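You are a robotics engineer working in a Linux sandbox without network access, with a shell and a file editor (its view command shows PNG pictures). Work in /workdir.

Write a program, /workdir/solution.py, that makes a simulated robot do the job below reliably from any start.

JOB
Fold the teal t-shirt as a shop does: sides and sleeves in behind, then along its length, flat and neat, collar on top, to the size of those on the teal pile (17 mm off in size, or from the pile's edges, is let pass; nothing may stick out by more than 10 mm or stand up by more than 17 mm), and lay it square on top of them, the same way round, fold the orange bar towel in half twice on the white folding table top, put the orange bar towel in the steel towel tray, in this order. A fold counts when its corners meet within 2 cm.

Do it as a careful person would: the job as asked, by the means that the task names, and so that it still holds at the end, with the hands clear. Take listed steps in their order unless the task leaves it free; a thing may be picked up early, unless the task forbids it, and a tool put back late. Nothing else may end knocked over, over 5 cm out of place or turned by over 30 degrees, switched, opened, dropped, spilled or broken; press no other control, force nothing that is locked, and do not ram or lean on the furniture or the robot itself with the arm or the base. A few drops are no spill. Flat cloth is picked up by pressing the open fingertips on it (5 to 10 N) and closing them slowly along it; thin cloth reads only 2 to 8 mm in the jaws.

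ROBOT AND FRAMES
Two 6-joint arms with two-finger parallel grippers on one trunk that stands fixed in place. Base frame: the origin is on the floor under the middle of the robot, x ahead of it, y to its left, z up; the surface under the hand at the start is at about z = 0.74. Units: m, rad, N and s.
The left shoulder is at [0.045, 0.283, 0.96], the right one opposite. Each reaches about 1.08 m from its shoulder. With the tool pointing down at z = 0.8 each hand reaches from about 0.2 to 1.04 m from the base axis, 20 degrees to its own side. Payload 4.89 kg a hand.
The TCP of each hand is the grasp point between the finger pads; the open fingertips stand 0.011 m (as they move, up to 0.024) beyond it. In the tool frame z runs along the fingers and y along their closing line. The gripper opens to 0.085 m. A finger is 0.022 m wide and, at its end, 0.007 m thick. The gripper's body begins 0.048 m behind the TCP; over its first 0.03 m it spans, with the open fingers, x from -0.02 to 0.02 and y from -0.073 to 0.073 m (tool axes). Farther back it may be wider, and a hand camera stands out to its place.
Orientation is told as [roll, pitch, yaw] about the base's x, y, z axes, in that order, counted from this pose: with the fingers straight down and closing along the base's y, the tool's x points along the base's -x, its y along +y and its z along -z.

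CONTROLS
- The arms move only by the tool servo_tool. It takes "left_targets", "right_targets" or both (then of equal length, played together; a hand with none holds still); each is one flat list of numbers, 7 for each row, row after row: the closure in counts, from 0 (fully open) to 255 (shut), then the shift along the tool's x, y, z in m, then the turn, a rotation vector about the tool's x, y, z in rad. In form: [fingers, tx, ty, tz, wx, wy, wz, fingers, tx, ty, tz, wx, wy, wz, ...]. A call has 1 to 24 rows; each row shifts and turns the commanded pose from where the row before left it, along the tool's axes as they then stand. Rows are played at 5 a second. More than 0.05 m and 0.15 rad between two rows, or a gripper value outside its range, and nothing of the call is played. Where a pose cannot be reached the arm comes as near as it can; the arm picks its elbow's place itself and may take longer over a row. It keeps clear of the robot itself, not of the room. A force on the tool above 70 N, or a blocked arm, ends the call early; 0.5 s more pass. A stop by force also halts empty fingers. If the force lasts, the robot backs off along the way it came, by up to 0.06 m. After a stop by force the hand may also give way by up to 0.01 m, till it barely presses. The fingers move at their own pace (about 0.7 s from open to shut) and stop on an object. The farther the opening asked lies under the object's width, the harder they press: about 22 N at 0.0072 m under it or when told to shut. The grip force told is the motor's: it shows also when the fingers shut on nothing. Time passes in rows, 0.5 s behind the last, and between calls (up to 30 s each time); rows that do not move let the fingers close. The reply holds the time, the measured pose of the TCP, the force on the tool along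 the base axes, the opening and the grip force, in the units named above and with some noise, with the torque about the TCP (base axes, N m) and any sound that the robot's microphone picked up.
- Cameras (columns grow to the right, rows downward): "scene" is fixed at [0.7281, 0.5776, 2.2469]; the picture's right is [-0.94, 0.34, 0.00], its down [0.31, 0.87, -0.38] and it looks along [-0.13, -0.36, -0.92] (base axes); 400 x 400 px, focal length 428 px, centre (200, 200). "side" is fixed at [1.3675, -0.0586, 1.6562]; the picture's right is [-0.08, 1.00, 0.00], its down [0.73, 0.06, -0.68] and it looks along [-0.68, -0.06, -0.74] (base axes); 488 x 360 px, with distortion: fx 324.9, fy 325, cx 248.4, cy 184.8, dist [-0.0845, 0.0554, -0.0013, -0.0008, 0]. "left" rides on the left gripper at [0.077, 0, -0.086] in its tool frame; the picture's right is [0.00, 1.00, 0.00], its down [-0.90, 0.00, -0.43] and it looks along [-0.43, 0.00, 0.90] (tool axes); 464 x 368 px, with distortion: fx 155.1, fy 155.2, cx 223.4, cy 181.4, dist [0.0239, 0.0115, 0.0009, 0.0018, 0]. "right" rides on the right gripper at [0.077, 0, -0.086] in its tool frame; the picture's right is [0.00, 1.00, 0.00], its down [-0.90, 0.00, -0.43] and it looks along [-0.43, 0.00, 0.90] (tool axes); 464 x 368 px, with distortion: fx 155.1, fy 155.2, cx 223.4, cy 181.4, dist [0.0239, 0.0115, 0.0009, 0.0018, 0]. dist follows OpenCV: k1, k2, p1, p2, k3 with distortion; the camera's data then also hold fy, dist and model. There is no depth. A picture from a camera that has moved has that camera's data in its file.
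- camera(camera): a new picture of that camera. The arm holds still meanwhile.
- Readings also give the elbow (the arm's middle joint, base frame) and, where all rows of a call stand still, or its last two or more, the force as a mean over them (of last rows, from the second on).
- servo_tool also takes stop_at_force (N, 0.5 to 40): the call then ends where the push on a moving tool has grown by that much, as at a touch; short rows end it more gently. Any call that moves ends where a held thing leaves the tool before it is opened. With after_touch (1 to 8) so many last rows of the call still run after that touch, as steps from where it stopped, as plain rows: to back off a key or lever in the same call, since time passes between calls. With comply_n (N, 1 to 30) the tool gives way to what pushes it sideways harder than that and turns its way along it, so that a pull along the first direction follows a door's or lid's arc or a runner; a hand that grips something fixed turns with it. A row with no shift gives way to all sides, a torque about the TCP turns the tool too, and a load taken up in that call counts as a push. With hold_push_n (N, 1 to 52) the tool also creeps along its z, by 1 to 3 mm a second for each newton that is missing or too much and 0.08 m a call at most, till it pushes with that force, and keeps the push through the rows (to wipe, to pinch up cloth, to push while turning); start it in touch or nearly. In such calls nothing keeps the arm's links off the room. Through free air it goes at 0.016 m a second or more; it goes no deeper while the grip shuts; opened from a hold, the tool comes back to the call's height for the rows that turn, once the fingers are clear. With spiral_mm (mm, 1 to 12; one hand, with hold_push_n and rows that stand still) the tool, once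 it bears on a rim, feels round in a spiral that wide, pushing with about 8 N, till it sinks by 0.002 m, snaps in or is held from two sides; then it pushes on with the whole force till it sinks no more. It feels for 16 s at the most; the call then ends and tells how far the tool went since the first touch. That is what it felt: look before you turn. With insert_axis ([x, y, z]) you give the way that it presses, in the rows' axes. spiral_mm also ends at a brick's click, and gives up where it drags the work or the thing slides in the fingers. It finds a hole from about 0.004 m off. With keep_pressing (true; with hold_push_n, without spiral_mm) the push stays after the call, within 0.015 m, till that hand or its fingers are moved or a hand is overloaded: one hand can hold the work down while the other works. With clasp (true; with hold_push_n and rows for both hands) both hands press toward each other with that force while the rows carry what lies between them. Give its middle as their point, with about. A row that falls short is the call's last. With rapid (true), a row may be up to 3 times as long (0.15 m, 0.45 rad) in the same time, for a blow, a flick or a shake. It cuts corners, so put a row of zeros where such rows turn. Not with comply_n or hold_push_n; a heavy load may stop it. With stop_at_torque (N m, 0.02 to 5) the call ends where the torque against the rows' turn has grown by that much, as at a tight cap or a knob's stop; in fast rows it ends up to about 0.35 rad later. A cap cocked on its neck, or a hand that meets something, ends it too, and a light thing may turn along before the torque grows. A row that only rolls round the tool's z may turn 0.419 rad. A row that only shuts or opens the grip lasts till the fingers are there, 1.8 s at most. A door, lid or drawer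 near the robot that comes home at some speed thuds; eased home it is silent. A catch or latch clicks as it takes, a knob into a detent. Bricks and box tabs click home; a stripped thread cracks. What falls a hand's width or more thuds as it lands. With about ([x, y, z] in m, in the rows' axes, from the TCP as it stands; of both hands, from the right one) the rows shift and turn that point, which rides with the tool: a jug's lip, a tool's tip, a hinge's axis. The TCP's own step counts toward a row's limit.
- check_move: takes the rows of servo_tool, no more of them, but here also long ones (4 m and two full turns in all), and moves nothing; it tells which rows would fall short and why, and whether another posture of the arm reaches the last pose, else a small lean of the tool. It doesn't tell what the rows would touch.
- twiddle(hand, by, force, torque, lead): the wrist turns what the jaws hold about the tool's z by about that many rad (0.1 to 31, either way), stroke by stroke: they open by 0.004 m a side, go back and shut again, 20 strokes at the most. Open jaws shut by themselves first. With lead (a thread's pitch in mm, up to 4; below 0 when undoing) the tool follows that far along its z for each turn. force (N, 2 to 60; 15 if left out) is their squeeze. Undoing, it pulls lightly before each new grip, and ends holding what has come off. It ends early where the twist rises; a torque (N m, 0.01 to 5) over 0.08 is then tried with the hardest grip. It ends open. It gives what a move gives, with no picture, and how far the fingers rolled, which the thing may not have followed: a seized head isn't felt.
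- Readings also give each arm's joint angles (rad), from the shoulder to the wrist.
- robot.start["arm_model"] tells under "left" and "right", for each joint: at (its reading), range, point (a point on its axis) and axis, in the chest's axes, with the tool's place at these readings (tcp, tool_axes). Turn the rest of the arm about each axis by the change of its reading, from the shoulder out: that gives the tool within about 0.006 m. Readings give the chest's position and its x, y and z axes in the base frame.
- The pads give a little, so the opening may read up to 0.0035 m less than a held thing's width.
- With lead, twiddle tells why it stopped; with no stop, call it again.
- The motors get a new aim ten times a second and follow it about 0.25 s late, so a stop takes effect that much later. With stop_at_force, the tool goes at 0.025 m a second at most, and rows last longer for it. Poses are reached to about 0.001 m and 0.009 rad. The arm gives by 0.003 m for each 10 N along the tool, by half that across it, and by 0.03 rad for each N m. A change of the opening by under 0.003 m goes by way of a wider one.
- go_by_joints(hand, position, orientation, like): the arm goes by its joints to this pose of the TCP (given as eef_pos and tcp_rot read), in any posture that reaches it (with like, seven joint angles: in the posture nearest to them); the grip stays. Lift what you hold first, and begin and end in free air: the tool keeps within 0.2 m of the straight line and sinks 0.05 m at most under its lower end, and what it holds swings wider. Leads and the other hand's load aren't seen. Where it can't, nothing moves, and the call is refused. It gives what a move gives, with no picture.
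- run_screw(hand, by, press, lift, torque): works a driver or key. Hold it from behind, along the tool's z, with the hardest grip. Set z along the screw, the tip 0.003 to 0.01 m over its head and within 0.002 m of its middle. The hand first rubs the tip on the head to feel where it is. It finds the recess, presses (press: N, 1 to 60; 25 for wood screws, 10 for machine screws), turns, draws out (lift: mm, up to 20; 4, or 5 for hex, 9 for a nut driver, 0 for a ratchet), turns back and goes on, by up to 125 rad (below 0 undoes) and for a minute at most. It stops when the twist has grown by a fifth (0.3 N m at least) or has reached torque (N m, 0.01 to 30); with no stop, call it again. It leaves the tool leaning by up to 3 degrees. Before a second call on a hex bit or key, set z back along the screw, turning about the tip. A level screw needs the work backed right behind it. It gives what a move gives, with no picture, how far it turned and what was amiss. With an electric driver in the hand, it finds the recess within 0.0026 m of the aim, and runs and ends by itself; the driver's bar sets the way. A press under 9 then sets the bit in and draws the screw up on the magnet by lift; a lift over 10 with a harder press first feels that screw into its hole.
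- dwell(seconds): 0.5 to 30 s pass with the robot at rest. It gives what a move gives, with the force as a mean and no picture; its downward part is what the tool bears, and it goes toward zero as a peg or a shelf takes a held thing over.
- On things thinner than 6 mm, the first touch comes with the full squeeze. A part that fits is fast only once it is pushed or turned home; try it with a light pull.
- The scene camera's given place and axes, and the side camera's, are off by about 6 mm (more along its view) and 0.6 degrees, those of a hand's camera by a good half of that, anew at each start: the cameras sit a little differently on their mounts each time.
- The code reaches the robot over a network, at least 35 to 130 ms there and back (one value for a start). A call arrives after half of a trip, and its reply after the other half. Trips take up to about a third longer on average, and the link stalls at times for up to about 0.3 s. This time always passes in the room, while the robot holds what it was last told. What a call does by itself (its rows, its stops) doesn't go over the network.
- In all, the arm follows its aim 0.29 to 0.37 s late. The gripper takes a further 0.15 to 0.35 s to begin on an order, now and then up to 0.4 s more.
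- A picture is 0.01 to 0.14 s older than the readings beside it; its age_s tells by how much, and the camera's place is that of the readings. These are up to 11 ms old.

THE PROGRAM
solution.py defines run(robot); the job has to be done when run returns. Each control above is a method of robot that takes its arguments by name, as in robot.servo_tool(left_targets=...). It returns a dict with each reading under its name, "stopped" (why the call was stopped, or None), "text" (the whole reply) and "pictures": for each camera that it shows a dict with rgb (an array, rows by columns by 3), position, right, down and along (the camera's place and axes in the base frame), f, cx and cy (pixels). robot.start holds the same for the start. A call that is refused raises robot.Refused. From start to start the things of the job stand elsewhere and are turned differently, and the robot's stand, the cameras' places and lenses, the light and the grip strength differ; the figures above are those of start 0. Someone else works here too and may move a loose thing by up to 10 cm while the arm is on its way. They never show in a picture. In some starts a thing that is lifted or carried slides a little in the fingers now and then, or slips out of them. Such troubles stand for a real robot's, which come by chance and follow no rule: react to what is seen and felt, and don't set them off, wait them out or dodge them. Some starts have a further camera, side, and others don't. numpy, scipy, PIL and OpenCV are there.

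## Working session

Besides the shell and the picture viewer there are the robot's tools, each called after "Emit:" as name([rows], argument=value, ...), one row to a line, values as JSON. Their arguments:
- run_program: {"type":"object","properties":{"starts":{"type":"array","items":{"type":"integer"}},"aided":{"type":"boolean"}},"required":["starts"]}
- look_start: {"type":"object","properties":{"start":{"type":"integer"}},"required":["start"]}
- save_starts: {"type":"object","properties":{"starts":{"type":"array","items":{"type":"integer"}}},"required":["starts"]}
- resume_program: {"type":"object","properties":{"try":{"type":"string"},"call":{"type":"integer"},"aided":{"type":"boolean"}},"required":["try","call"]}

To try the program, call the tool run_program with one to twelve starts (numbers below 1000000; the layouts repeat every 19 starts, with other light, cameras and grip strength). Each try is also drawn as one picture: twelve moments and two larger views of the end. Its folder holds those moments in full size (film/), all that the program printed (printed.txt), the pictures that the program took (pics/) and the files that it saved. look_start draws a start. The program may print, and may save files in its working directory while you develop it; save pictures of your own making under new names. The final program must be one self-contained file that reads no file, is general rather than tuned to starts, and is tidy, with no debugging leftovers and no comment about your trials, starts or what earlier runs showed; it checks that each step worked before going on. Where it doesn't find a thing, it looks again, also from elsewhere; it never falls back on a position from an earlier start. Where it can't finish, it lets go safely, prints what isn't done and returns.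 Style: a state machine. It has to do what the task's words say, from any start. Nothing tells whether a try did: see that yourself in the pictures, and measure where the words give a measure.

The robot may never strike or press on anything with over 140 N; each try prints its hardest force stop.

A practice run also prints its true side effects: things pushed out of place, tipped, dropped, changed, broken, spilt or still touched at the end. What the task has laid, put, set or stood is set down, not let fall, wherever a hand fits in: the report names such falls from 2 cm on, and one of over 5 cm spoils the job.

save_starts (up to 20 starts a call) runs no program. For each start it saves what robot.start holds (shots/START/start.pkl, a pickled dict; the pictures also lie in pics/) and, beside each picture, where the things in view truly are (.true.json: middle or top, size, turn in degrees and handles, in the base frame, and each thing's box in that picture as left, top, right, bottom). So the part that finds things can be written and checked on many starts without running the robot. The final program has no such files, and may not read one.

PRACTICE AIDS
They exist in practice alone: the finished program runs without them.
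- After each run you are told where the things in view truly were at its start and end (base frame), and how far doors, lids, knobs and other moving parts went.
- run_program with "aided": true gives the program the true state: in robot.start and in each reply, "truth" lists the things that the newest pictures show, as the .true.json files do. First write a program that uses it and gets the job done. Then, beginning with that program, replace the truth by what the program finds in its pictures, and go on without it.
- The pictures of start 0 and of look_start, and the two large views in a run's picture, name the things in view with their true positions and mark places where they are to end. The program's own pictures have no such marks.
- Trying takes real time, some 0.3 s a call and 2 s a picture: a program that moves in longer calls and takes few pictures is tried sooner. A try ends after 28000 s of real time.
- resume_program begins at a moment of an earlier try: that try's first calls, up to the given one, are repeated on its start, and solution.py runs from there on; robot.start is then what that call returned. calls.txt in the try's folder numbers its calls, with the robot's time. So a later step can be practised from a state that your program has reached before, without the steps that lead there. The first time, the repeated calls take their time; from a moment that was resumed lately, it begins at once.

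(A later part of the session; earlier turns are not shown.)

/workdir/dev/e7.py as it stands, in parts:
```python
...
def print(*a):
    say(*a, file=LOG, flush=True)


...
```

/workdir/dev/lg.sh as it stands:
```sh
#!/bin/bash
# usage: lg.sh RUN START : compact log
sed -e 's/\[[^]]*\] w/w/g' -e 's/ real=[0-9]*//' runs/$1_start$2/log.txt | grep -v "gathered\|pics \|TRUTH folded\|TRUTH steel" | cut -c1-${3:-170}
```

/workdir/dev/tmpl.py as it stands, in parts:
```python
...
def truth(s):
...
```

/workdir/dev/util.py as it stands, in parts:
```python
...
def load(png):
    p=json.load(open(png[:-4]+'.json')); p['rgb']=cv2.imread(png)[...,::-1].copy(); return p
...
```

View /workdir/dev/o.png

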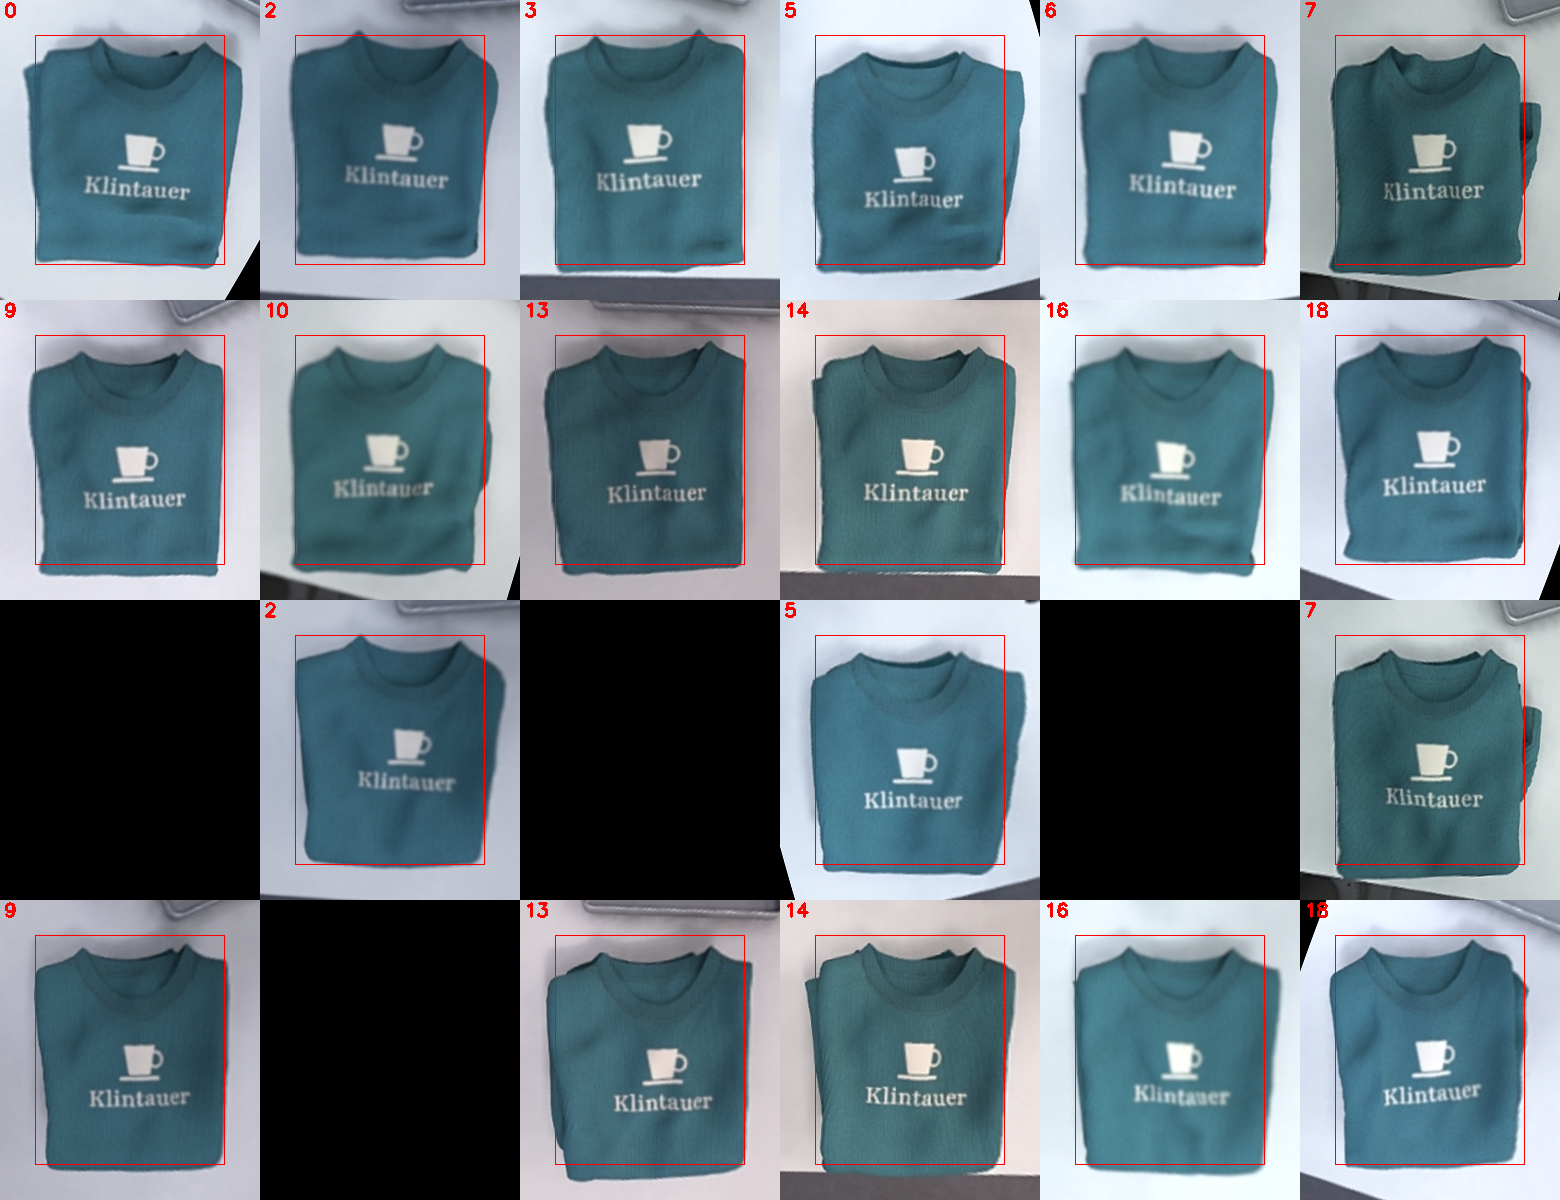

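```bash
cd /workdir; python - <<'E'
import sys; sys.path.insert(0,'dev')
from tmpl import *
for s in range(19):
    T=truth(s); C=np.array(T['teal t-shirt']['corners'])[:,:2]; hem=C[2:].mean(0); u=C[:2].mean(0)-hem; u/=np.linalg.norm(u); v=np.array([-u[1],u[0]])
    p=T['folded teal t-shirt']; 
    print(s,'hem',hem.round(2),'ang %.0f'%np.degrees(np.arctan2(u[1],u[0])),'pile',np.round(p['centre'][:2],2),'pang %.0f'%((p['yaw']+90+180)%360-180),'first',-np.sign(v@(np.array(p['centre'][:2])-hem)),'tray',np.round(T['towel tray']['top'][:2],2),'towel',np.round(T['orange bar towel']['centre'][:2],2))
E
dev/lg.sh 010 7 220
```

```text
0 hem [0.92 0.07] ang -175 pile [0.74 0.41] pang -151 first 1.0 tray [0.43 0.44] towel [ 0.77 -0.39]
1 hem [ 0.43 -0.07] ang 5 pile [ 0.58 -0.37] pang -10 first 1.0 tray [ 0.88 -0.49] towel [0.62 0.41]
2 hem [ 0.97 -0.03] ang -175 pile [0.83 0.3 ] pang -176 first 1.0 tray [0.54 0.37] towel [ 0.78 -0.51]
3 hem [0.92 0.02] ang -175 pile [0.82 0.38] pang -179 first 1.0 tray [0.52 0.42] towel [ 0.76 -0.45]
4 hem [0.87 0.12] ang -175 pile [0.7  0.44] pang 169 first 1.0 tray [0.43 0.58] towel [ 0.69 -0.36]
5 hem [ 0.43 -0.07] ang 5 pile [ 0.57 -0.42] pang -14 first 1.0 tray [ 0.92 -0.5 ] towel [0.6 0.4]
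6 hem [0.92 0.07] ang -175 pile [0.77 0.4 ] pang 172 first 1.0 tray [0.44 0.5 ] towel [ 0.76 -0.38]
7 hem [ 0.43 -0.07] ang 5 pile [ 0.55 -0.4 ] pang 9 first 1.0 tray [ 0.85 -0.52] towel [0.63 0.4 ]
8 hem [0.87 0.02] ang -175 pile [0.74 0.38] pang -164 first 1.0 tray [0.43 0.45] towel [ 0.68 -0.46]
9 hem [0.92 0.12] ang -175 pile [0.78 0.42] pang -178 first 1.0 tray [0.49 0.53] towel [ 0.75 -0.33]
10 hem [ 0.43 -0.07] ang 5 pile [ 0.56 -0.38] pang 15 first 1.0 tray [ 0.91 -0.45] towel [0.64 0.41]
11 hem [ 0.92 -0.03] ang -175 pile [0.8  0.27] pang 177 first 1.0 tray [0.5  0.36] towel [ 0.76 -0.49]
12 hem [0.87 0.07] ang -175 pile [0.73 0.4 ] pang 178 first 1.0 tray [0.42 0.47] towel [ 0.68 -0.43]
13 hem [0.92 0.12] ang -175 pile [0.76 0.49] pang -180 first 1.0 tray [0.5  0.54] towel [ 0.77 -0.37]
14 hem [0.97 0.02] ang -175 pile [0.87 0.3 ] pang -179 first 1.0 tray [0.55 0.42] towel [ 0.78 -0.44]
15 hem [0.92 0.02] ang -175 pile [0.82 0.34] pang 179 first 1.0 tray [0.56 0.44] towel [ 0.74 -0.47]
16 hem [0.92 0.12] ang -175 pile [0.78 0.47] pang -178 first 1.0 tray [0.45 0.55] towel [ 0.76 -0.35]
17 hem [0.92 0.02] ang -175 pile [0.81 0.32] pang -179 first 1.0 tray [0.51 0.4 ] towel [ 0.75 -0.47]
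18 hem [0.87 0.07] ang -175 pile [0.73 0.38] pang -161 first 1.0 tray [0.42 0.44] towel [ 0.68 -0.42]
{'iron': 1, 'z': 0.785, 'pats': ['end', 'ridge', 'sides', 'middle'], 'hoverpics': 1, 'overpics': 1, 'TOWEL_RIDGE': 0.03}
FIND_THINGS t=0.0
INSPECT_SHIRT t=8.9
   TRUTH teal t [0.661, -0.05, 0.742] [[0.798, -0.291, 0.743], [0.754, 0.212, 0.743], [0.416, 0.096, 0.742], [0.445, -0.236, 0.742]] 0.748
   fit [ 0.4314 -0.0696] 4.9 err 0.0014 0.0031 extent [-0.001 -0.257] [0.446 0.257]
FOLD_FIRST_SIDE t=24.6
   shut t=49.9  | l w4.1 f23 Fz0.1 | r w3.7 f23 Fz2.0
   carried t=53.7  | r w3.7 f23 Fz0.1 | l w4.1 f23 Fz-0.5
INSPECT_SHIRT t=56.8
   TRUTH teal t [0.655, 0.033, 0.744] [[0.79, -0.179, 0.742], [0.83, 0.172, 0.746], [0.417, 0.136, 0.751], [0.437, -0.123, 0.744]] 0.761
   fit [0.4224 0.0419] 5.4 err 0.0021 0.0071 extent [-0.003 -0.258] [0.443 0.096]
FOLD_SECOND_SIDE t=69.8
   shut t=92.0  | l w3.3 f23 Fz0.2 | r w2.8 f22 Fz1.5
   carried t=97.2  | r w2.8 f23 Fz0.2 | l w3.3 f23 Fz0.0
INSPECT_SHIRT t=101.2
   TRUTH teal t [0.651, 0.063, 0.748] [[0.853, -0.001, 0.753], [0.83, 0.17, 0.744], [0.417, 0.133, 0.743], [0.436, -0.055, 0.75]] 0.764
   fit [0.42   0.0341] 7.0 err 0.0032 0.0089 extent [-0.004 -0.095] [0.443 0.095]
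PRESS_CREASES t=113.3
   patted t=131.4  | l w84.6 f0 Fz-0.3 | r w84.5 f0 Fz-0.6
INSPECT_SHIRT t=131.4
   TRUTH teal t [0.652, 0.063, 0.747] [[0.853, 0.001, 0.751], [0.827, 0.173, 0.741], [0.417, 0.133, 0.743], [0.439, -0.058, 0.743]] 0.761
   fit [0.4214 0.0331] 7.4 err 0.0034 0.0108 extent [-0.001 -0.097] [0.44  0.096]
STACK_SHIRT t=143.7
   pile [ 0.5476 -0.4001] 8.9
   shut t=184.5  | l w7.0 f21 Fz7.0 | r w6.1 f23 Fz2.6
   carried t=190.0  | l w6.9 f20 Fz-0.6 | r w6.1 f22 Fz-1.1
   carried t=193.6  | l w6.9 f20 Fz0.2 | r w6.1 f23 Fz0.3
NEATEN_STACK t=196.8
   TRUTH teal t [0.528, -0.404, 0.799] [[0.657, -0.467, 0.788], [0.619, -0.295, 0.788], [0.425, -0.325, 0.801], [0.467, -0.504, 0.8]] 0.823
   stack [-0.124 -0.112] [0.109 0.099]
   patted t=222.3  | r w43.3 f0 Fz1.3
   PAT end
   TRUTH teal t [0.525, -0.404, 0.797] [[0.653, -0.468, 0.788], [0.617, -0.294, 0.787], [0.412, -0.335, 0.791], [0.452, -0.501, 0.796]] 0.822
   patted t=229.0  | r w43.3 f0 Fz0.1
   PAT ridge
   TRUTH teal t [0.523, -0.404, 0.796] [[0.651, -0.467, 0.789], [0.613, -0.293, 0.787], [0.411, -0.335, 0.791], [0.459, -0.507, 0.786]] 0.822
   patted t=241.3  | r w59.6 f0 Fz0.0
   PAT sides
   TRUTH teal t [0.524, -0.404, 0.795] [[0.652, -0.47, 0.79], [0.613, -0.291, 0.786], [0.411, -0.334, 0.791], [0.455, -0.507, 0.788]] 0.821
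   patted t=252.2  | r w69.4 f0 Fz0.4
   PAT middle
   TRUTH teal t [0.524, -0.405, 0.793] [[0.652, -0.473, 0.787], [0.615, -0.292, 0.787], [0.412, -0.334, 0.792], [0.454, -0.507, 0.789]] 0.816
   force t=254.8  | r w45.0 f2 Fz13.7
   TRUTH teal t [0.522, -0.405, 0.793] [[0.649, -0.474, 0.787], [0.612, -0.292, 0.787], [0.409, -0.335, 0.791], [0.451, -0.507, 0.789]] 0.816
   stack [-0.129 -0.112] [0.103 0.099]
INSPECT_TOWEL t=263.9
   TRUTH orange [0.634, 0.403, 0.741] [[0.812, 0.291, 0.742], [0.788, 0.547, 0.742], [0.454, 0.515, 0.741], [0.48, 0.258, 0.741]] 0.751
   fit [0.6344 0.402 ] 6.1 err 0.0049 0.0119 extent [-0.166 -0.126] [0.167 0.127]
SLIDE_TOWEL t=276.6
INSPECT_TOWEL t=286.2
   TRUTH orange [0.63, 0.088, 0.741] [[0.808, -0.024, 0.742], [0.783, 0.233, 0.742], [0.452, 0.202, 0.741], [0.474, -0.055, 0.741]] 0.745
   fit [0.63   0.0877] 5.8 err 0.0037 0.0063 extent [-0.166 -0.128] [0.164 0.128]
FOLD_TOWEL_ONCE t=294.6
   shut t=321.9  | l w2.4 f23 Fz1.6 | r w2.3 f18 Fz1.1
   carried t=325.2  | r w2.3 f18 Fz-0.2 | l w2.4 f23 Fz-0.3
INSPECT_TOWEL t=328.4
   TRUTH orange [0.635, 0.04, 0.743] [[0.809, -0.009, 0.754], [0.798, 0.117, 0.743], [0.46, 0.086, 0.743], [0.474, -0.04, 0.753]] 0.755
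   fit [0.6359 0.0379] 5.7 err 0.0015 0.0032 extent [-0.171 -0.066] [0.173 0.065]
FOLD_TOWEL_TWICE t=340.7
   shut t=363.0  | r w3.9 f23 Fz-0.6
   carried t=364.4  | r w3.9 f23 Fz-0.4
   shut t=367.1  | l w5.9 f22 Fz1.1
   carried t=371.1  | r w3.9 f23 Fz0.4 | l w5.9 f23 Fz0.2
INSPECT_TOWEL t=374.3
   TRUTH orange [0.587, 0.037, 0.744] [[0.68, -0.022, 0.743], [0.666, 0.106, 0.742], [0.5, 0.087, 0.759], [0.514, -0.037, 0.756]] 0.759
   fit [0.5877 0.0339] 7.2 err 0.0011 0.0032 extent [-0.087 -0.066] [0.086 0.068]
PUT_TOWEL_IN_TRAY t=385.0
   tray [ 0.847 -0.523] -65.0
   shut t=412.2  | r w12.3 f20 Fz2.4
   carried t=414.8  | r w12.3 f20 Fz-0.5
   carried t=418.6  | r w2.4 f8 Fz0.1
   carried t=422.0  | r w2.4 f8 Fz-0.3
CHECK_TRAY t=425.2
   TRUTH orange [0.845, -0.5, 0.757] [[0.873, -0.417, 0.758], [0.794, -0.389, 0.778], [0.757, -0.515, 0.745], [0.866, -0.612, 0.775]] 0.786
```

```bash
cd /workdir; python dev/vw.py 010 "[0,2,3,5,6,7,9,10,13,14,16,18]" FOLD_SECOND_SIDE:0 6
```

```text
(no output)
```

View /workdir/dev/o.png

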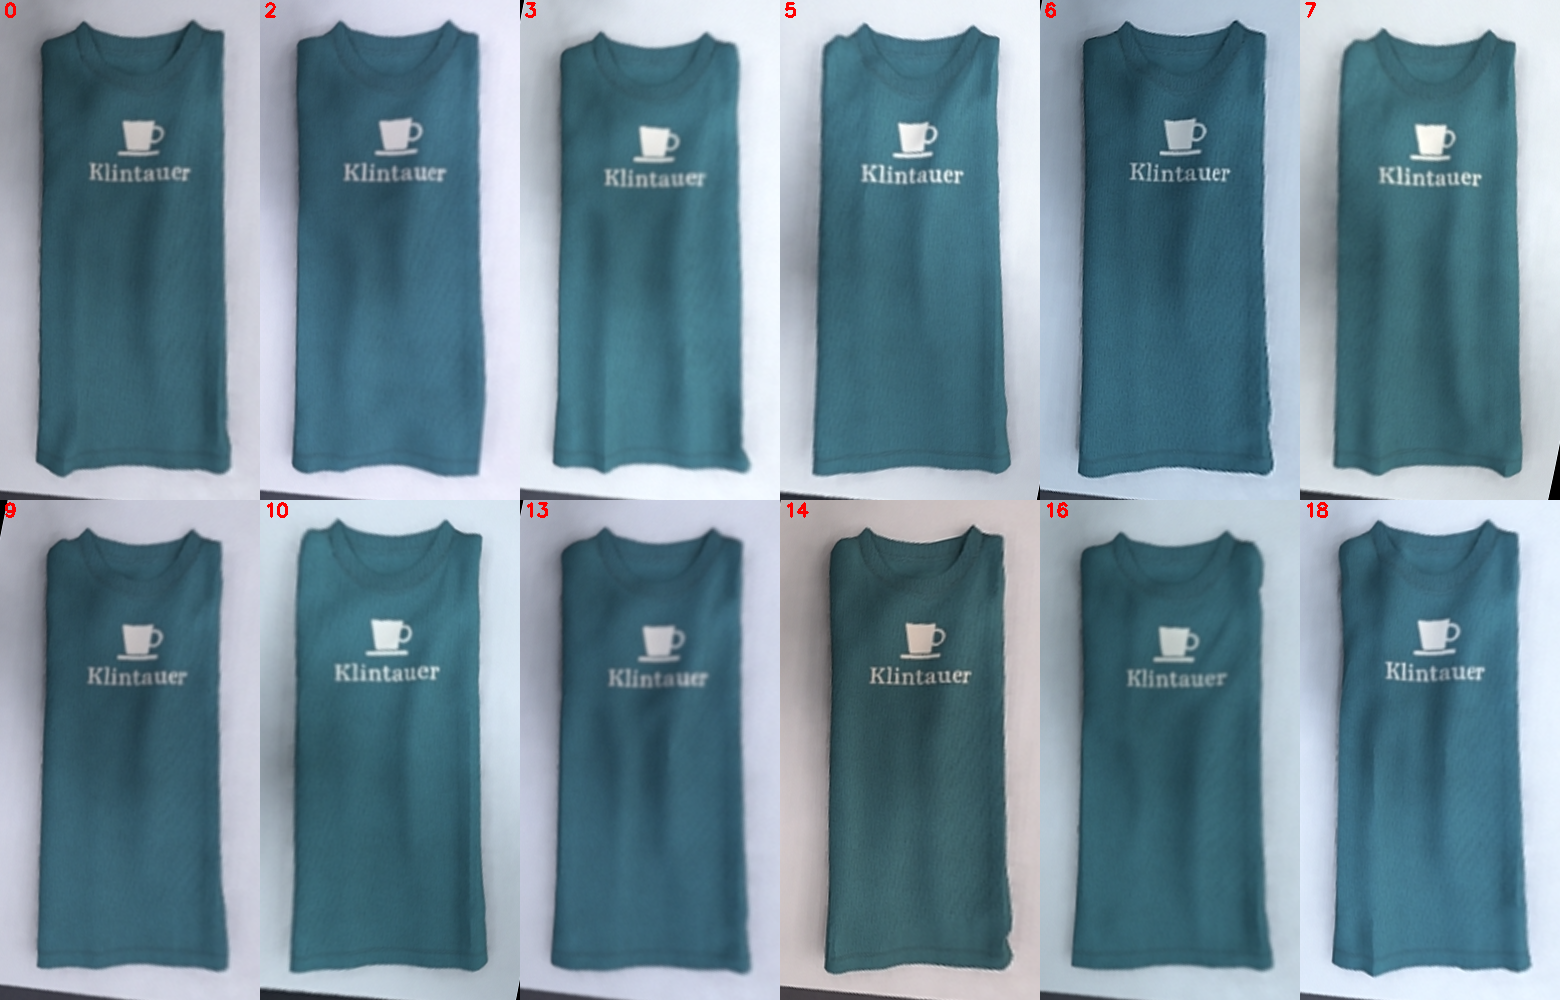

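```bash
cd /workdir; ls runs | sed 's/_start.*//' | uniq -c; for r in 007 008 009; do for d in runs/${r}_start*; do echo $d $(head -1 $d/log.txt | cut -c1-200); done; done; grep -n "overpics\|hoverpics" runs/010_start7/log.txt; ls runs/010_start7/pics | grep png | tr '\n' ' '; ls runs/010_start7/film
```

```text
      1 002
      3 003
     12 005
     12 006
     12 007
     12 008
     12 009
     12 010
runs/007_start0 {'k': 0, 'e': 1, 'c': 2, 'endlean': 0.5, 'a': 0.03, 'span': 0.13, 'traylean': 0, 'lab': 1}
runs/007_start1 {'k': 1, 'e': 2, 'c': 1, 'endlean': 0.0, 'a': 0.03, 'span': 0.13, 'traylean': 0.4, 'lab': 1}
runs/007_start10 {'k': 8, 'e': 3, 'c': 2, 'endlean': 0.5, 'a': 0.025, 'span': 0.145, 'traylean': 0, 'lab': 1}
runs/007_start12 {'k': 9, 'e': 1, 'c': 1, 'endlean': 0.0, 'a': 0.025, 'span': 0.145, 'traylean': 0.4, 'lab': 0}
runs/007_start13 {'k': 10, 'e': 2, 'c': 0, 'endlean': 0.8, 'a': 0.025, 'span': 0.145, 'traylean': 0, 'lab': 0}
runs/007_start14 {'k': 11, 'e': 3, 'c': 3, 'endlean': 0.5, 'a': 0.025, 'span': 0.145, 'traylean': 0.4, 'lab': 0}
runs/007_start2 {'k': 2, 'e': 3, 'c': 0, 'endlean': 0.8, 'a': 0.03, 'span': 0.13, 'traylean': 0, 'lab': 1}
runs/007_start4 {'k': 3, 'e': 1, 'c': 3, 'endlean': 0.5, 'a': 0.03, 'span': 0.13, 'traylean': 0.4, 'lab': 1}
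runs/007_start6 {'k': 4, 'e': 2, 'c': 2, 'endlean': 0.5, 'a': 0.03, 'span': 0.115, 'traylean': 0, 'lab': 1}
runs/007_start7 {'k': 5, 'e': 3, 'c': 1, 'endlean': 0.0, 'a': 0.03, 'span': 0.115, 'traylean': 0.4, 'lab': 1}
runs/007_start8 {'k': 6, 'e': 1, 'c': 0, 'endlean': 0.8, 'a': 0.025, 'span': 0.115, 'traylean': 0, 'lab': 1}
runs/007_start9 {'k': 7, 'e': 2, 'c': 3, 'endlean': 0.5, 'a': 0.025, 'span': 0.115, 'traylean': 0.4, 'lab': 1}
runs/008_start0 {'span': 0.145, 'ia': 0.01, 'wa': 0.05, 'L': 0, 'hb': 0.006, 'wb': 0.05, 'endlean': 0.5, 'ca': 0.035, 'c': None, 'traylean': 0}
runs/008_start1 {'span': 0.145, 'ia': 0.016, 'wa': 0.05, 'L': 0, 'hb': 0.002, 'wb': 0.035, 'endlean': 0.5, 'ca': 0.035, 'c': {'push': 4}, 'traylean': 0}
runs/008_start10 {'span': 0.145, 'ia': 0.01, 'wa': 0.06, 'L': 0.02, 'hb': 0.012, 'wb': 0.05, 'endlean': 0.5, 'ca': 0.035, 'c': None, 'traylean': 0}
runs/008_start12 {'span': 0.145, 'ia': 0.016, 'wa': 0.06, 'L': 0, 'hb': 0.006, 'wb': 0.05, 'endlean': 0.5, 'ca': 0.045, 'c': {'push': 4}, 'traylean': 0}
runs/008_start13 {'span': 0.145, 'ia': 0.01, 'wa': 0.06, 'L': 0, 'hb': 0.002, 'wb': 0.035, 'endlean': 0.0, 'ca': 0.045, 'c': {'push': 4, 'tilt': 0.1, 'anchor': 1}, 'traylean': 0}
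runs/008_start14 {'span': 0.145, 'ia': 0.016, 'wa': 0.06, 'L': 0.02, 'hb': 0.012, 'wb': 0.05, 'endlean': 0.0, 'ca': 0.045, 'c': {'push': 7, 'anchor': -1}, 'traylean': 0}
runs/008_start2 {'span': 0.145, 'ia': 0.01, 'wa': 0.05, 'L': 0.02, 'hb': 0.012, 'wb': 0.05, 'endlean': 0.0, 'ca': 0.035, 'c': {'push': 4, 'tilt': 0.1, 'anchor': 1}, 'traylean': 0}
runs/008_start4 {'span': 0.145, 'ia': 0.016, 'wa': 0.05, 'L': 0, 'hb': 0.006, 'wb': 0.05, 'endlean': 0.0, 'ca': 0.045, 'c': {'push': 7, 'anchor': -1}, 'traylean': 0}
runs/008_start6 {'span': 0.145, 'ia': 0.01, 'wa': 0.05, 'L': 0, 'hb': 0.002, 'wb': 0.035, 'endlean': 0.5, 'ca': 0.045, 'c': None, 'traylean': 0.4}
runs/008_start7 {'span': 0.145, 'ia': 0.016, 'wa': 0.05, 'L': 0.02, 'hb': 0.012, 'wb': 0.05, 'endlean': 0.5, 'ca': 0.045, 'c': {'push': 4}, 'traylean': 0.4}
runs/008_start8 {'span': 0.145, 'ia': 0.01, 'wa': 0.06, 'L': 0, 'hb': 0.006, 'wb': 0.05, 'endlean': 0.0, 'ca': 0.035, 'c': {'push': 4, 'tilt': 0.1, 'anchor': 1}, 'traylean': 0.4}
runs/008_start9 {'span': 0.145, 'ia': 0.016, 'wa': 0.06, 'L': 0, 'hb': 0.002, 'wb': 0.035, 'endlean': 0.0, 'ca': 0.035, 'c': {'push': 7, 'anchor': -1}, 'traylean': 0.4}
runs/009_start190 pinch t=41.6 real=65 | r [0.663, -0.329, 0.741, 0.002, -0.008, -0.0] w2.5 f6 Fz7.1
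runs/009_start191 pinch t=36.5 real=50 | l [0.509, 0.354, 0.742, 0.001, 0.0, -0.003] w1.9 f22 Fz1.4
runs/009_start192 pinch t=41.0 real=75 | r [0.675, -0.453, 0.741, 0.0, -0.003, -0.002] w3.3 f4 Fz6.2
runs/009_start193 pinch t=42.1 real=67 | r [0.646, -0.393, 0.741, -0.003, -0.004, 0.0] w5.3 f2 Fz7.1
runs/009_start194 pinch t=41.2 real=66 | r [0.58, -0.298, 0.742, -0.004, -0.005, 0.0] w2.5 f5 Fz4.9
runs/009_start195 pinch t=35.8 real=56 | l [0.485, 0.341, 0.741, -0.0, -0.002, 0.005] w2.3 f23 Fz9.7
runs/009_start196 pinch t=40.9 real=80 | r [0.651, -0.317, 0.742, -0.002, -0.0, -0.004] w4.6 f3 Fz4.5
runs/009_start197 pinch t=36.4 real=53 | l [0.523, 0.342, 0.742, 0.002, -0.007, -0.002] w1.8 f23 Fz5.5
runs/009_start198 pinch t=34.8 real=49 | r [0.569, -0.397, 0.741, -0.002, -0.0, -0.0] w2.1 f38 Fz8.1
runs/009_start199 pinch t=36.5 real=50 | r [0.637, -0.268, 0.742, -0.004, -0.002, 0.0] w2.1 f40 Fz6.4
runs/009_start200 pinch t=37.7 real=68 | l [0.526, 0.351, 0.742, 0.0, -0.004, -0.004] w1.9 f24 Fz1.0
runs/009_start201 pinch t=41.5 real=76 | r [0.649, -0.432, 0.741, -0.0, -0.007, 0.002] w3.7 f3 Fz4.1
1:{'iron': 1, 'z': 0.785, 'pats': ['end', 'ridge', 'sides', 'middle'], 'hoverpics': 1, 'overpics': 1, 'TOWEL_RIDGE': 0.03}
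8:   hoverpics 6
17:   hoverpics 10
35:   hoverpics 18
39:   overpics 20
73:   hoverpics 30
82:   hoverpics 34
98:   overpics 40
100:   overpics 41
000_left.png 000_right.png 000_scene.png 000_side.png 002_left.png 003_right.png 006_left.png 007_right.png 011_right.png 014_right.png 019_right.png 020_left.png 034_left.png 037_left.png 041_right.png 042_left.png 055_left.png 058_left.png 067_left.png 070_left.png 073_right.png 076_right.png 080_left.png 081_right.png 090_left.png 091_right.png 098_right.png 100_right.png 118_right.png 120_right.png 124_left.png 126_left.png 133_left.png 135_left.png 139_right.png 140_left.png 152_left.png 155_left.png 158_right.png 159_left.png 174_left.png 176_left.png 179_right.png 181_right.png 189_right.png 191_right.png 197_right.png 199_right.png 201_right.png 203_right.png 00_0s.png
01_25s.png
02_47s.png
03_70s.png
04_97s.png
05_131s.png
06_166s.png
07_214s.png
08_255s.png
09_303s.png
10_379s.png
11_445s.png
```

```bash
cd /workdir; cat dev/e7.py | head -150; cat dev/mont.py
```

```text
import time
T0 = time.time()
LOG = open("log.txt", "w")
say = print


def print(*a):
    say(*a, file=LOG, flush=True)


def things(robot):
    T = {}
    tr = robot.start["truth"]
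    for o in (tr["things"] if isinstance(tr, dict) else tr):
        k = o["name"]
        if k == "folded teal t-shirt" and o["centre"][2] < 0.76: k = "low"
        T[k] = o
    return T


def show(A, tag, hands=HANDS):
    r = A.reply
    print(tag, "t=%.1f real=%.0f" % (r["time"], time.time() - T0), r["stopped"] or "", *["| %s %s w%.1f f%.0f Fz%.1f" % (h[0], np.round(A.measured(h)[:6], 3).tolist(), 1000 * A.width(h), r[h + "_grip_force"], A.push(h)) for h in hands])


def truth(A, name):
    for o in A.reply.get("truth") or []:
        if o["name"] == name: print("   TRUTH", o["centre"], o["corners"], o["top_z"])


def survey(A, hand, centre, colour, z, height, yaws=(-np.pi / 2, np.pi / 2)):
    A.park([other(hand)])
    blobs = []
    for yaw in yaws:
        xy = centre + direction(yaw) * (0.077 - 0.13 * height)
        A.go({hand: [A.changed(hand, UP * max(0, 0.88 - A.at[hand][2])), pose(xy, z + height - 0.11, yaw, OPEN)]})
        view = TopView(A.picture(hand), centre, 0.34, z)
        blobs.append(min(view.blobs(colour), key=lambda b: np.linalg.norm(b.centre - centre)))
    mid = np.mean([b.centre for b in blobs], axis=0)
    print("   survey", np.round(mid, 4), "bias", np.round(blobs[0].centre - mid, 4), "area", [round(b.area, 4) for b in blobs], [b.whole for b in blobs])
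    truth(A, "teal t-shirt" if colour == "teal" else "orange bar towel")
    return np.vstack([b.points[::3] - b.centre + mid for b in blobs])


def close(A, hands, opening, V):
    kind = V.get("close", "steps")
    if kind == "steps": ws = [opening * (1 - i / 6) for i in range(7)]
    if kind == "steps14": ws = list(np.linspace(opening, 0.016, 5)) + [0]
    if kind == "fast": ws = [opening, opening, opening, 0]
    if kind == "timed": ws = [opening] * 2 + list(np.linspace(opening, 0, 9)) + [0] * 3
    if kind == "timed14": ws = [opening] * 2 + list(np.linspace(opening, 0.016, 6)) + [0.016] + [0] * 4
    wob = 0.0004 * kind.startswith("timed")
    A.play({h: [A.at[h]] + [A.changed(h, (wob * (i % 2), 0, 0), w) for i, w in enumerate(ws)] for h in hands}, hold_push_n=V.get("push", 7))


def pinch(A, spots, opening, V, top=TABLE + 0.003, least=0.0024):
    plan = Plan(A.at, {h: [pose(q, 0.87, y, opening), pose(q, top + 0.02, y, opening, firm=1)] for h, (q, y) in spots.items()})
    A.follow(plan)
    hands = list(spots)
    for attempt in range(3):
        A.go({h: [A.changed(h, (top - 0.001 - A.at[h][2]) * UP)] for h in hands}, step=0.011)
        close(A, hands, opening, V)
        show(A, "pinch", hands)
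        weak = [h for h in hands if A.reply[h + "_grip_force"] < 11 and A.width(h) > least]
        if weak and V.get("again"):
            if V["again"] == 1: A.play({h: [A.at[h], A.changed(h, width=0.001), A.changed(h, width=0)] for h in weak})
            if V["again"] == 2: A.play({h: [A.at[h], A.changed(h, 0.002 * UP, 0), A.changed(h, 0.002 * UP, 0), A.changed(h, 0.002 * UP, 0)] for h in weak})
            show(A, "again", weak)
        hands = [h for h in hands if A.width(h) < least]
        if not hands: return
        opening += 0.012
        A.play({h: [A.at[h], A.changed(h, 0.004 * UP), A.changed(h, 0.006 * UP, 0.015), A.changed(h, 0.025 * UP, 0.015), A.changed(h, 0.025 * UP, opening)] for h in hands})
    raise Trouble("no pinch")


def release(A, hands, width, back):
    A.play({h: [A.at[h], A.changed(h, width=width)] for h in hands})
    goals = {}
    for h in hands:
        out = -0.035 * tool_axes(A.at[h])[:, 2] + np.append(back, 0)
        goals[h] = [A.changed(h, out), A.changed(h, out + 0.06 * UP)]
    A.go(goals, step=0.025)
    show(A, "away", hands)


def fold_under(A, pts, o, paths, opening, V, yaws=None, least=0.0024):
    A.park()
    yaws = yaws or {h: closing_yaw(o) for h in HANDS}
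    best = None
    for hs in (HANDS, HANDS[::-1]):
        a = Plan(A.at, {h: [pose(q, 0.87, yaws[h], 0.03), pose(q, TABLE, yaws[h], 0.03, firm=1)] for h, q in zip(hs, pts)})
        goals = {h: [pose(q + d * o, TABLE + z, yaws[h], 0) for d, z in path] for h, q, path in zip(hs, pts, paths)}
        b = Plan(a.end(), goals, 0.033)
        score = a.cost + b.cost + 1e-3 * sum(np.linalg.norm(q - A.at[h][:2]) for h, q in zip(hs, pts))
        if best is None or score < best[0]: best = (score, dict(zip(hs, pts)), goals)
    pinch(A, {h: (q, yaws[h]) for h, q in best[1].items()}, opening, V, least=least)
    A.go(best[2], step=0.033)
    show(A, "laid")
    release(A, HANDS, 0.02, 0.01 * o)



def looks(A, hand, centre, z, height):
    for yaw in (-SIDE[hand] * np.pi / 2, SIDE[hand] * np.pi / 2):
        xy = centre + direction(yaw) * (0.077 - 0.13 * height)
        A.go({hand: [pose(xy, z + height - 0.11, yaw, OPEN)]})
        A.picture(hand)


def run(robot):
    import json
    A = Arms(robot)
    T = things(robot)
    for y in (0.45, 0.15):
        A.go({h: [pose((0.65, y * SIDE[h]), 1.18, -SIDE[h] * np.pi / 2, OPEN)] for h in HANDS})
        for h in HANDS:
            A.picture(h)
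            for o in A.reply["truth"]:
                if not (o["name"] == "folded teal t-shirt" and o["centre"][2] < 0.76): T[o["name"]] = o
                else: T["low"] = o
    json.dump(T, open("truth.json", "w"))
    tray = np.array(T["towel tray"]["top"][:2]); ph = "left" if tray[1] > 0 else "right"; oh = other(ph)
    A.park([oh])
    looks(A, ph, np.array(T["folded teal t-shirt"]["centre"][:2]), 0.78, 0.28)
    looks(A, ph, tray, 0.76, 0.28)
    C = np.array(T["orange bar towel"]["centre"][:2])
    for i, d in enumerate([(-0.11, 0.06), (0.0, 0.07), (0.09, 0.06)]):
        q = C + np.array(d) * (1, SIDE[ph])
        pinch(A, {oh: (q, 0)}, 0.045, dict(close=["timed14", "fast"][i % 2], push=6), least=0)
        for k in range(3):
            if A.reply[oh + "_grip_force"] > 17 and A.width(oh) < 0.006: break
            w = A.width(oh) + [0.004, 0.006, 0.008][i]
            A.play({oh: [A.at[oh], A.changed(oh, (0, 0, 0.001 * (k == 0)), w), A.changed(oh, (0, 0, 0.001 * (k == 0)), 0)]})
            show(A, "again", [oh])
        A.play({oh: [A.at[oh], A.changed(oh, 0.01 * UP), A.changed(oh, 0.02 * UP)]}); show(A, "up", [oh])
        A.play({oh: [A.at[oh], A.changed(oh, -0.01 * UP), A.changed(oh, -0.02 * UP)]})
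        A.play({oh: [A.at[oh], A.changed(oh, width=0.045), A.changed(oh, 0.04 * UP, 0.045)]})
import sys, glob, cv2, numpy as np, os
# usage: mont.py out cols scale files...
out=sys.argv[1]; cols=int(sys.argv[2]); sc=float(sys.argv[3]); files=sys.argv[4:]
ims=[]
for f in files:
    im=cv2.imread(f); 
    c=np.zeros((int(400*sc),int(488*sc),3),np.uint8)
    k=min(c.shape[0]/im.shape[0],c.shape[1]/im.shape[1])
    im=cv2.resize(im,None,fx=k,fy=k,interpolation=cv2.INTER_CUBIC if k>1 else cv2.INTER_AREA)[:c.shape[0],:c.shape[1]]
    c[:im.shape[0],:im.shape[1]]=im
    cv2.putText(c,os.path.basename(f)[:-4],(4,14),0,0.5,(0,255,255),1); ims.append(c)
while len(ims)%cols: ims.append(np.zeros_like(ims[0]))
cv2.imwrite(out,np.vstack([np.hstack(ims[i:i+cols]) for i in range(0,len(ims),cols)]))
```

```bash
cd /workdir; python dev/mont.py dev/o.png 4 0.95 runs/010_start7/pics/090_left.png runs/010_start7/pics/091_right.png runs/010_start0/pics/09[0-9]_*.png runs/010_start7/pics/019_right.png runs/010_start7/pics/020_left.png runs/010_start7/pics/080_left.png runs/010_start7/pics/081_right.png; head -30 runs/010_start7/calls.txt | cut -c1-150; wc -l runs/010_start7/calls.txt; cat runs/010_start7/printed.txt; ls runs/005_start0/pics runs/006_start0/pics; head -3 runs/006_start0/log.txt runs/006_start0/printed.txt | cut -c1-200
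```

```text
1 3.2 s servo_tool
2 3.2 s camera
3 3.3 s camera
4 5.5 s servo_tool
5 5.5 s camera
6 5.6 s camera
7 8.9 s servo_tool
8 18.6 s servo_tool
9 18.7 s camera
10 24.6 s servo_tool
11 24.6 s camera
12 30.2 s servo_tool
13 35.6 s servo_tool
14 35.6 s camera
15 35.7 s camera
16 37.0 s servo_tool
17 41.2 s servo_tool
18 46.9 s servo_tool
19 49.9 s servo_tool
20 53.7 s servo_tool
21 55.0 s servo_tool
22 56.8 s servo_tool
23 60.9 s servo_tool
24 64.0 s servo_tool
25 64.0 s camera
26 69.8 s servo_tool
27 69.9 s camera
28 74.2 s servo_tool
29 78.9 s servo_tool
30 78.9 s camera
168 runs/010_start7/calls.txt
runs/005_start0/pics:
000_left.json
000_left.png
000_right.json
000_right.png
000_scene.json
000_scene.png
000_side.json
000_side.png
004_left.json
004_left.png
007_left.json
007_left.png
010_left.json
010_left.png
013_left.json
013_left.png
027_left.json
027_left.png
030_left.json
030_left.png
043_left.json
043_left.png
046_left.json
046_left.png
048_side.json
048_side.png
055_side.json
055_side.png
057_side.json
057_side.png
060_side.json
060_side.png
065_side.json
065_side.png
067_side.json
067_side.png
071_left.json
071_left.png
074_left.json
074_left.png
076_left.json
076_left.png
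078_left.json
078_left.png
081_side.json
081_side.png

runs/006_start0/pics:
000_left.json
000_left.png
000_right.json
000_right.png
000_scene.json
000_scene.png
000_side.json
000_side.png
004_left.json
004_left.png
007_left.json
007_left.png
010_left.json
010_left.png
013_left.json
013_left.png
029_left.json
029_left.png
032_left.json
032_left.png
048_left.json
048_left.png
050_left.json
050_left.png
060_side.json
060_side.png
072_left.json
072_left.png
075_left.json
075_left.png
076_side.json
076_side.png
079_left.json
079_left.png
083_right.json
083_right.png
085_right.json
085_right.png
093_right.json
093_right.png
096_right.json
096_right.png
108_right.json
108_right.png
110_right.json
110_right.png
122_left.json
122_left.png
125_left.json
125_left.png
133_side.json
133_side.png
140_left.json
140_left.png
142_left.json
142_left.png
==> runs/006_start0/log.txt <==
{'W': 'A', 'close': 'steps', 'again': 1, 'half': 0.06, 'one': 1}
   survey [0.7438 0.4133] bias [-0.0014 -0.0013] area [0.0364, 0.0359] [np.True_, np.True_]
   TRUTH [0.689, 0.05, 0.742] [[0.552, 0.291, 0.743], [0.597, -0.212, 0.743], [0.934, -0.096, 0.742], [0.905, 0.236, 0.742]] 0.748

==> runs/006_start0/printed.txt <==
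```

View /workdir/dev/o.png

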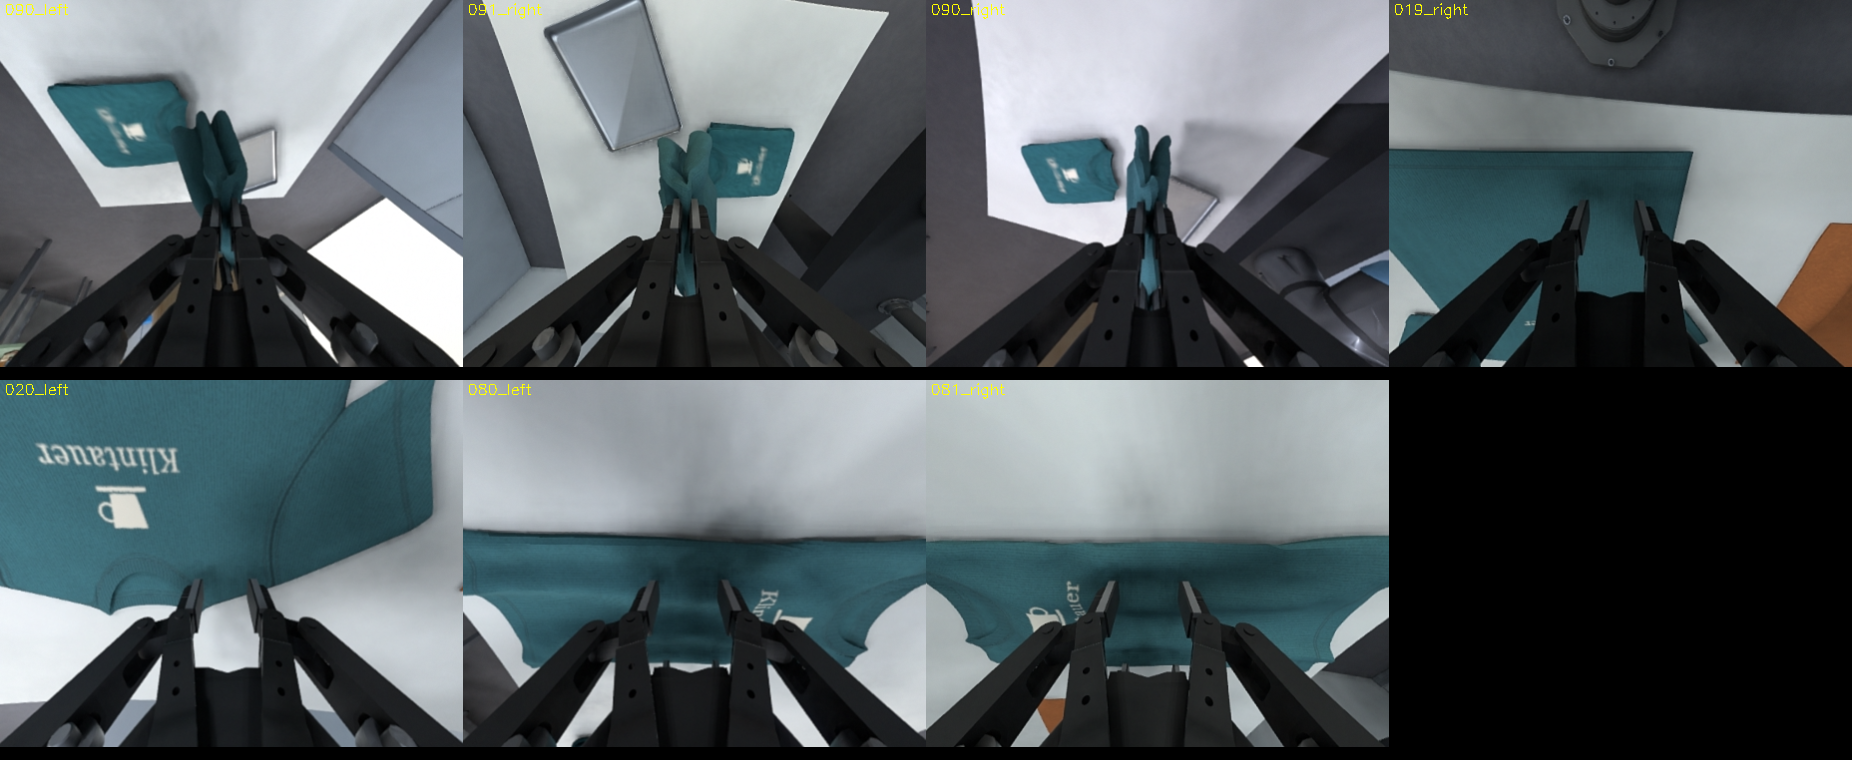

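```bash
cd /workdir; python - <<'E'
import json
for o in json.load(open('shots/0/pics/000_scene.true.json'))['things']: print(o)
E
for s in 0 2 3 5 6 7 9 10 13 14 16 18; do echo "$s $(head -1 runs/010_start$s/log.txt | cut -c1-90)"; sed -n '/NEATEN_STACK/,/INSPECT_TOWEL/p' runs/010_start$s/log.txt | grep "TRUTH teal\|stack" | sed -e 's/TRUTH teal t \[[^,]*,[^,]*, \([^]]*\)\] \[\[.*\]\]/\1/' | tr -d '\n'; echo; grep "real=" runs/010_start$s/log.txt | tail -1 | cut -c1-40; done; grep -h "real=" runs/002*/log.txt runs/002*/printed.txt runs/003*/printed.txt | tail -4 | cut -c1-80
```

```text
{'name': 'teal t-shirt', 'centre': [0.689, 0.05, 0.742], 'corners': [[0.552, 0.291, 0.743], [0.597, -0.212, 0.743], [0.934, -0.096, 0.742], [0.905, 0.236, 0.742]], 'top_z': 0.748, 'box': [88, 155, 222, 290]}
{'name': 'orange bar towel', 'centre': [0.774, -0.39, 0.741], 'corners': [[0.598, -0.507, 0.742], [0.933, -0.529, 0.741], [0.949, -0.271, 0.741], [0.615, -0.251, 0.742]], 'top_z': 0.75, 'box': [63, 99, 157, 170]}
{'name': 'white folding table top', 'top': [0.62, 0.05, 0.74], 'size': [1.29, 0.69], 'yaw': 90.0}
{'name': 'towel tray', 'top': [0.432, 0.435, 0.744], 'size': [0.229, 0.189], 'yaw': -90.0}
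{'name': 'folded teal t-shirt', 'centre': [0.74, 0.412, 0.771], 'size': [0.189, 0.229, 0.021], 'yaw': 119.0, 'tilt': 0, 'foot_top_z': [0.761, 0.782], 'box': [140, 285, 218, 365]}
{'name': 'folded teal t-shirt', 'centre': [0.738, 0.423, 0.75], 'size': [0.189, 0.229, 0.021], 'yaw': 116.0, 'tilt': 0, 'foot_top_z': [0.738, 0.762], 'box': [142, 323, 218, 368]}
{'name': 'steel towel tray', 'centre': [0.432, 0.435, 0.75], 'size': [0.235, 0.195, 0.02], 'yaw': -90.0, 'tilt': 0, 'foot_top_z': [0.74, 0.76], 'box': [229, 259, 307, 342]}
0 {'iron': 1, 'z': 0.787, 'pats': ['end', 'ridge', 'sides', 'middle'], 'hoverpics': 1, 'over
   0.795 0.818   stack [-0.121 -0.115] [0.114 0.108]   0.794 0.812   0.793 0.812
   TROUBLE stopped in row 3 (left hand):
2 {'iron': 0, 'z': 0.787, 'pats': ['end', 'ridge', 'sides', 'middle'], 'hoverpics': 1, 'over
   0.797 0.824   stack [-0.109 -0.112] [0.12  0.097]   0.795 0.817   0.795 0.816   0.793 0.814   0.792 0.81   0.792 0.81   stack [-0.115 -0.111] [0.118 0.098]
   carried t=391.0 real=2965  | l [0.488
3 {'iron': 1, 'z': 0.785, 'pats': ['end3', 'ridge', 'sides', 'middle'], 'hoverpics': 1, 'ove
   0.798 0.822   stack [-0.122 -0.099] [0.121 0.103]   0.797 0.821   0.796 0.821
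   TROUBLE stopped in row 4 (left hand):
5 {'iron': 1, 'z': 0.787, 'pats': ['ridge', 'end', 'middle', 'sides'], 'hoverpics': 1, 'over
   0.795 0.819   stack [-0.12  -0.117] [0.101 0.1  ]   0.794 0.815   0.794 0.814   0.792 0.814   0.792 0.81   0.792 0.81   stack [-0.124 -0.115] [0.1 0.1]
   carried t=425.4 real=3098  | r [0.865
6 {'iron': 1, 'z': 0.785, 'pats': ['middle', 'ridge', 'end3', 'sides'], 'hoverpics': 1, 'ove
   0.797 0.82   stack [-0.117 -0.103] [0.116 0.096]   0.794 0.818   0.793 0.811   0.793 0.811
   TROUBLE stopped in row 4 (left hand):
7 {'iron': 1, 'z': 0.785, 'pats': ['end', 'ridge', 'sides', 'middle'], 'hoverpics': 1, 'over
   0.799 0.823   stack [-0.124 -0.112] [0.109 0.099]   0.797 0.822   0.796 0.822   0.795 0.821   0.793 0.816   0.793 0.816   stack [-0.129 -0.112] [0.103 0.099]
   carried t=422.0 real=3103  | r [0.871
9 {'iron': 1, 'z': 0.789, 'pats': ['end', 'ridge', 'sides', 'middle'], 'hoverpics': 1, 'over
   0.796 0.818   stack [-0.122 -0.097] [0.104 0.099]   0.795 0.817   0.795 0.817   0.793 0.811   0.793 0.809   0.793 0.81   stack [-0.122 -0.096] [0.105 0.099]
   carried t=430.8 real=3066  | l [0.466
10 {'iron': 0, 'z': 0.785, 'pats': ['end', 'ridge', 'sides', 'middle'], 'hoverpics': 1, 'over
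   0.797 0.825   stack [-0.126 -0.104] [0.104 0.098]   0.794 0.814   0.793 0.815
   TROUBLE stopped in row 4 (right hand)
13 {'iron': 1, 'z': 0.787, 'pats': ['end3', 'ridge', 'sides', 'middle'], 'hoverpics': 1, 'ove
   0.793 0.819   stack [-0.125 -0.098] [0.108 0.105]   0.792 0.815   0.792 0.813   0.791 0.81   0.791 0.81   0.791 0.81   stack [-0.128 -0.1  ] [0.106 0.105]
   carried t=412.0 real=2997  | l [0.504
14 {'iron': 1, 'z': 0.787, 'pats': ['sides', 'ridge', 'end', 'middle'], 'hoverpics': 1, 'over
   0.797 0.821   stack [-0.122 -0.104] [0.107 0.103]   0.795 0.817   0.794 0.817   0.794 0.817   0.793 0.812   0.793 0.812   stack [-0.125 -0.106] [0.108 0.103]
   carried t=434.4 real=3031  | l [0.5, 
16 {'iron': 0, 'z': 0.787, 'pats': ['ridge', 'end3', 'sides', 'middle'], 'hoverpics': 1, 'ove
   0.795 0.821   stack [-0.123 -0.108] [0.104 0.098]   0.793 0.815   0.793 0.815   0.793 0.814   0.792 0.811   0.792 0.811   stack [-0.123 -0.107] [0.104 0.099]
   carried t=394.6 real=2794  | l [0.446
18 {'iron': 0, 'z': 0.785, 'pats': ['end3', 'sides', 'ridge', 'middle'], 'hoverpics': 1, 'ove
   0.797 0.824   stack [-0.113 -0.098] [0.113 0.097]   0.796 0.821   0.795 0.826   0.794 0.817   0.793 0.814   0.793 0.814   stack [-0.117 -0.1  ] [0.111 0.099]
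   carried t=376.5 real=2847  | l [0.372
lay t=19.8 stop= stopped in row 7 (right hand): the force on the tool passed its
open t=22.3 stop= None real=342
away t=23.9 stop= None real=352
down t=36.2 stop= stopped in row 1 (left hand): the arm was blocked (arm near thgrep: runs/002*/log.txt: No such file or directory
```

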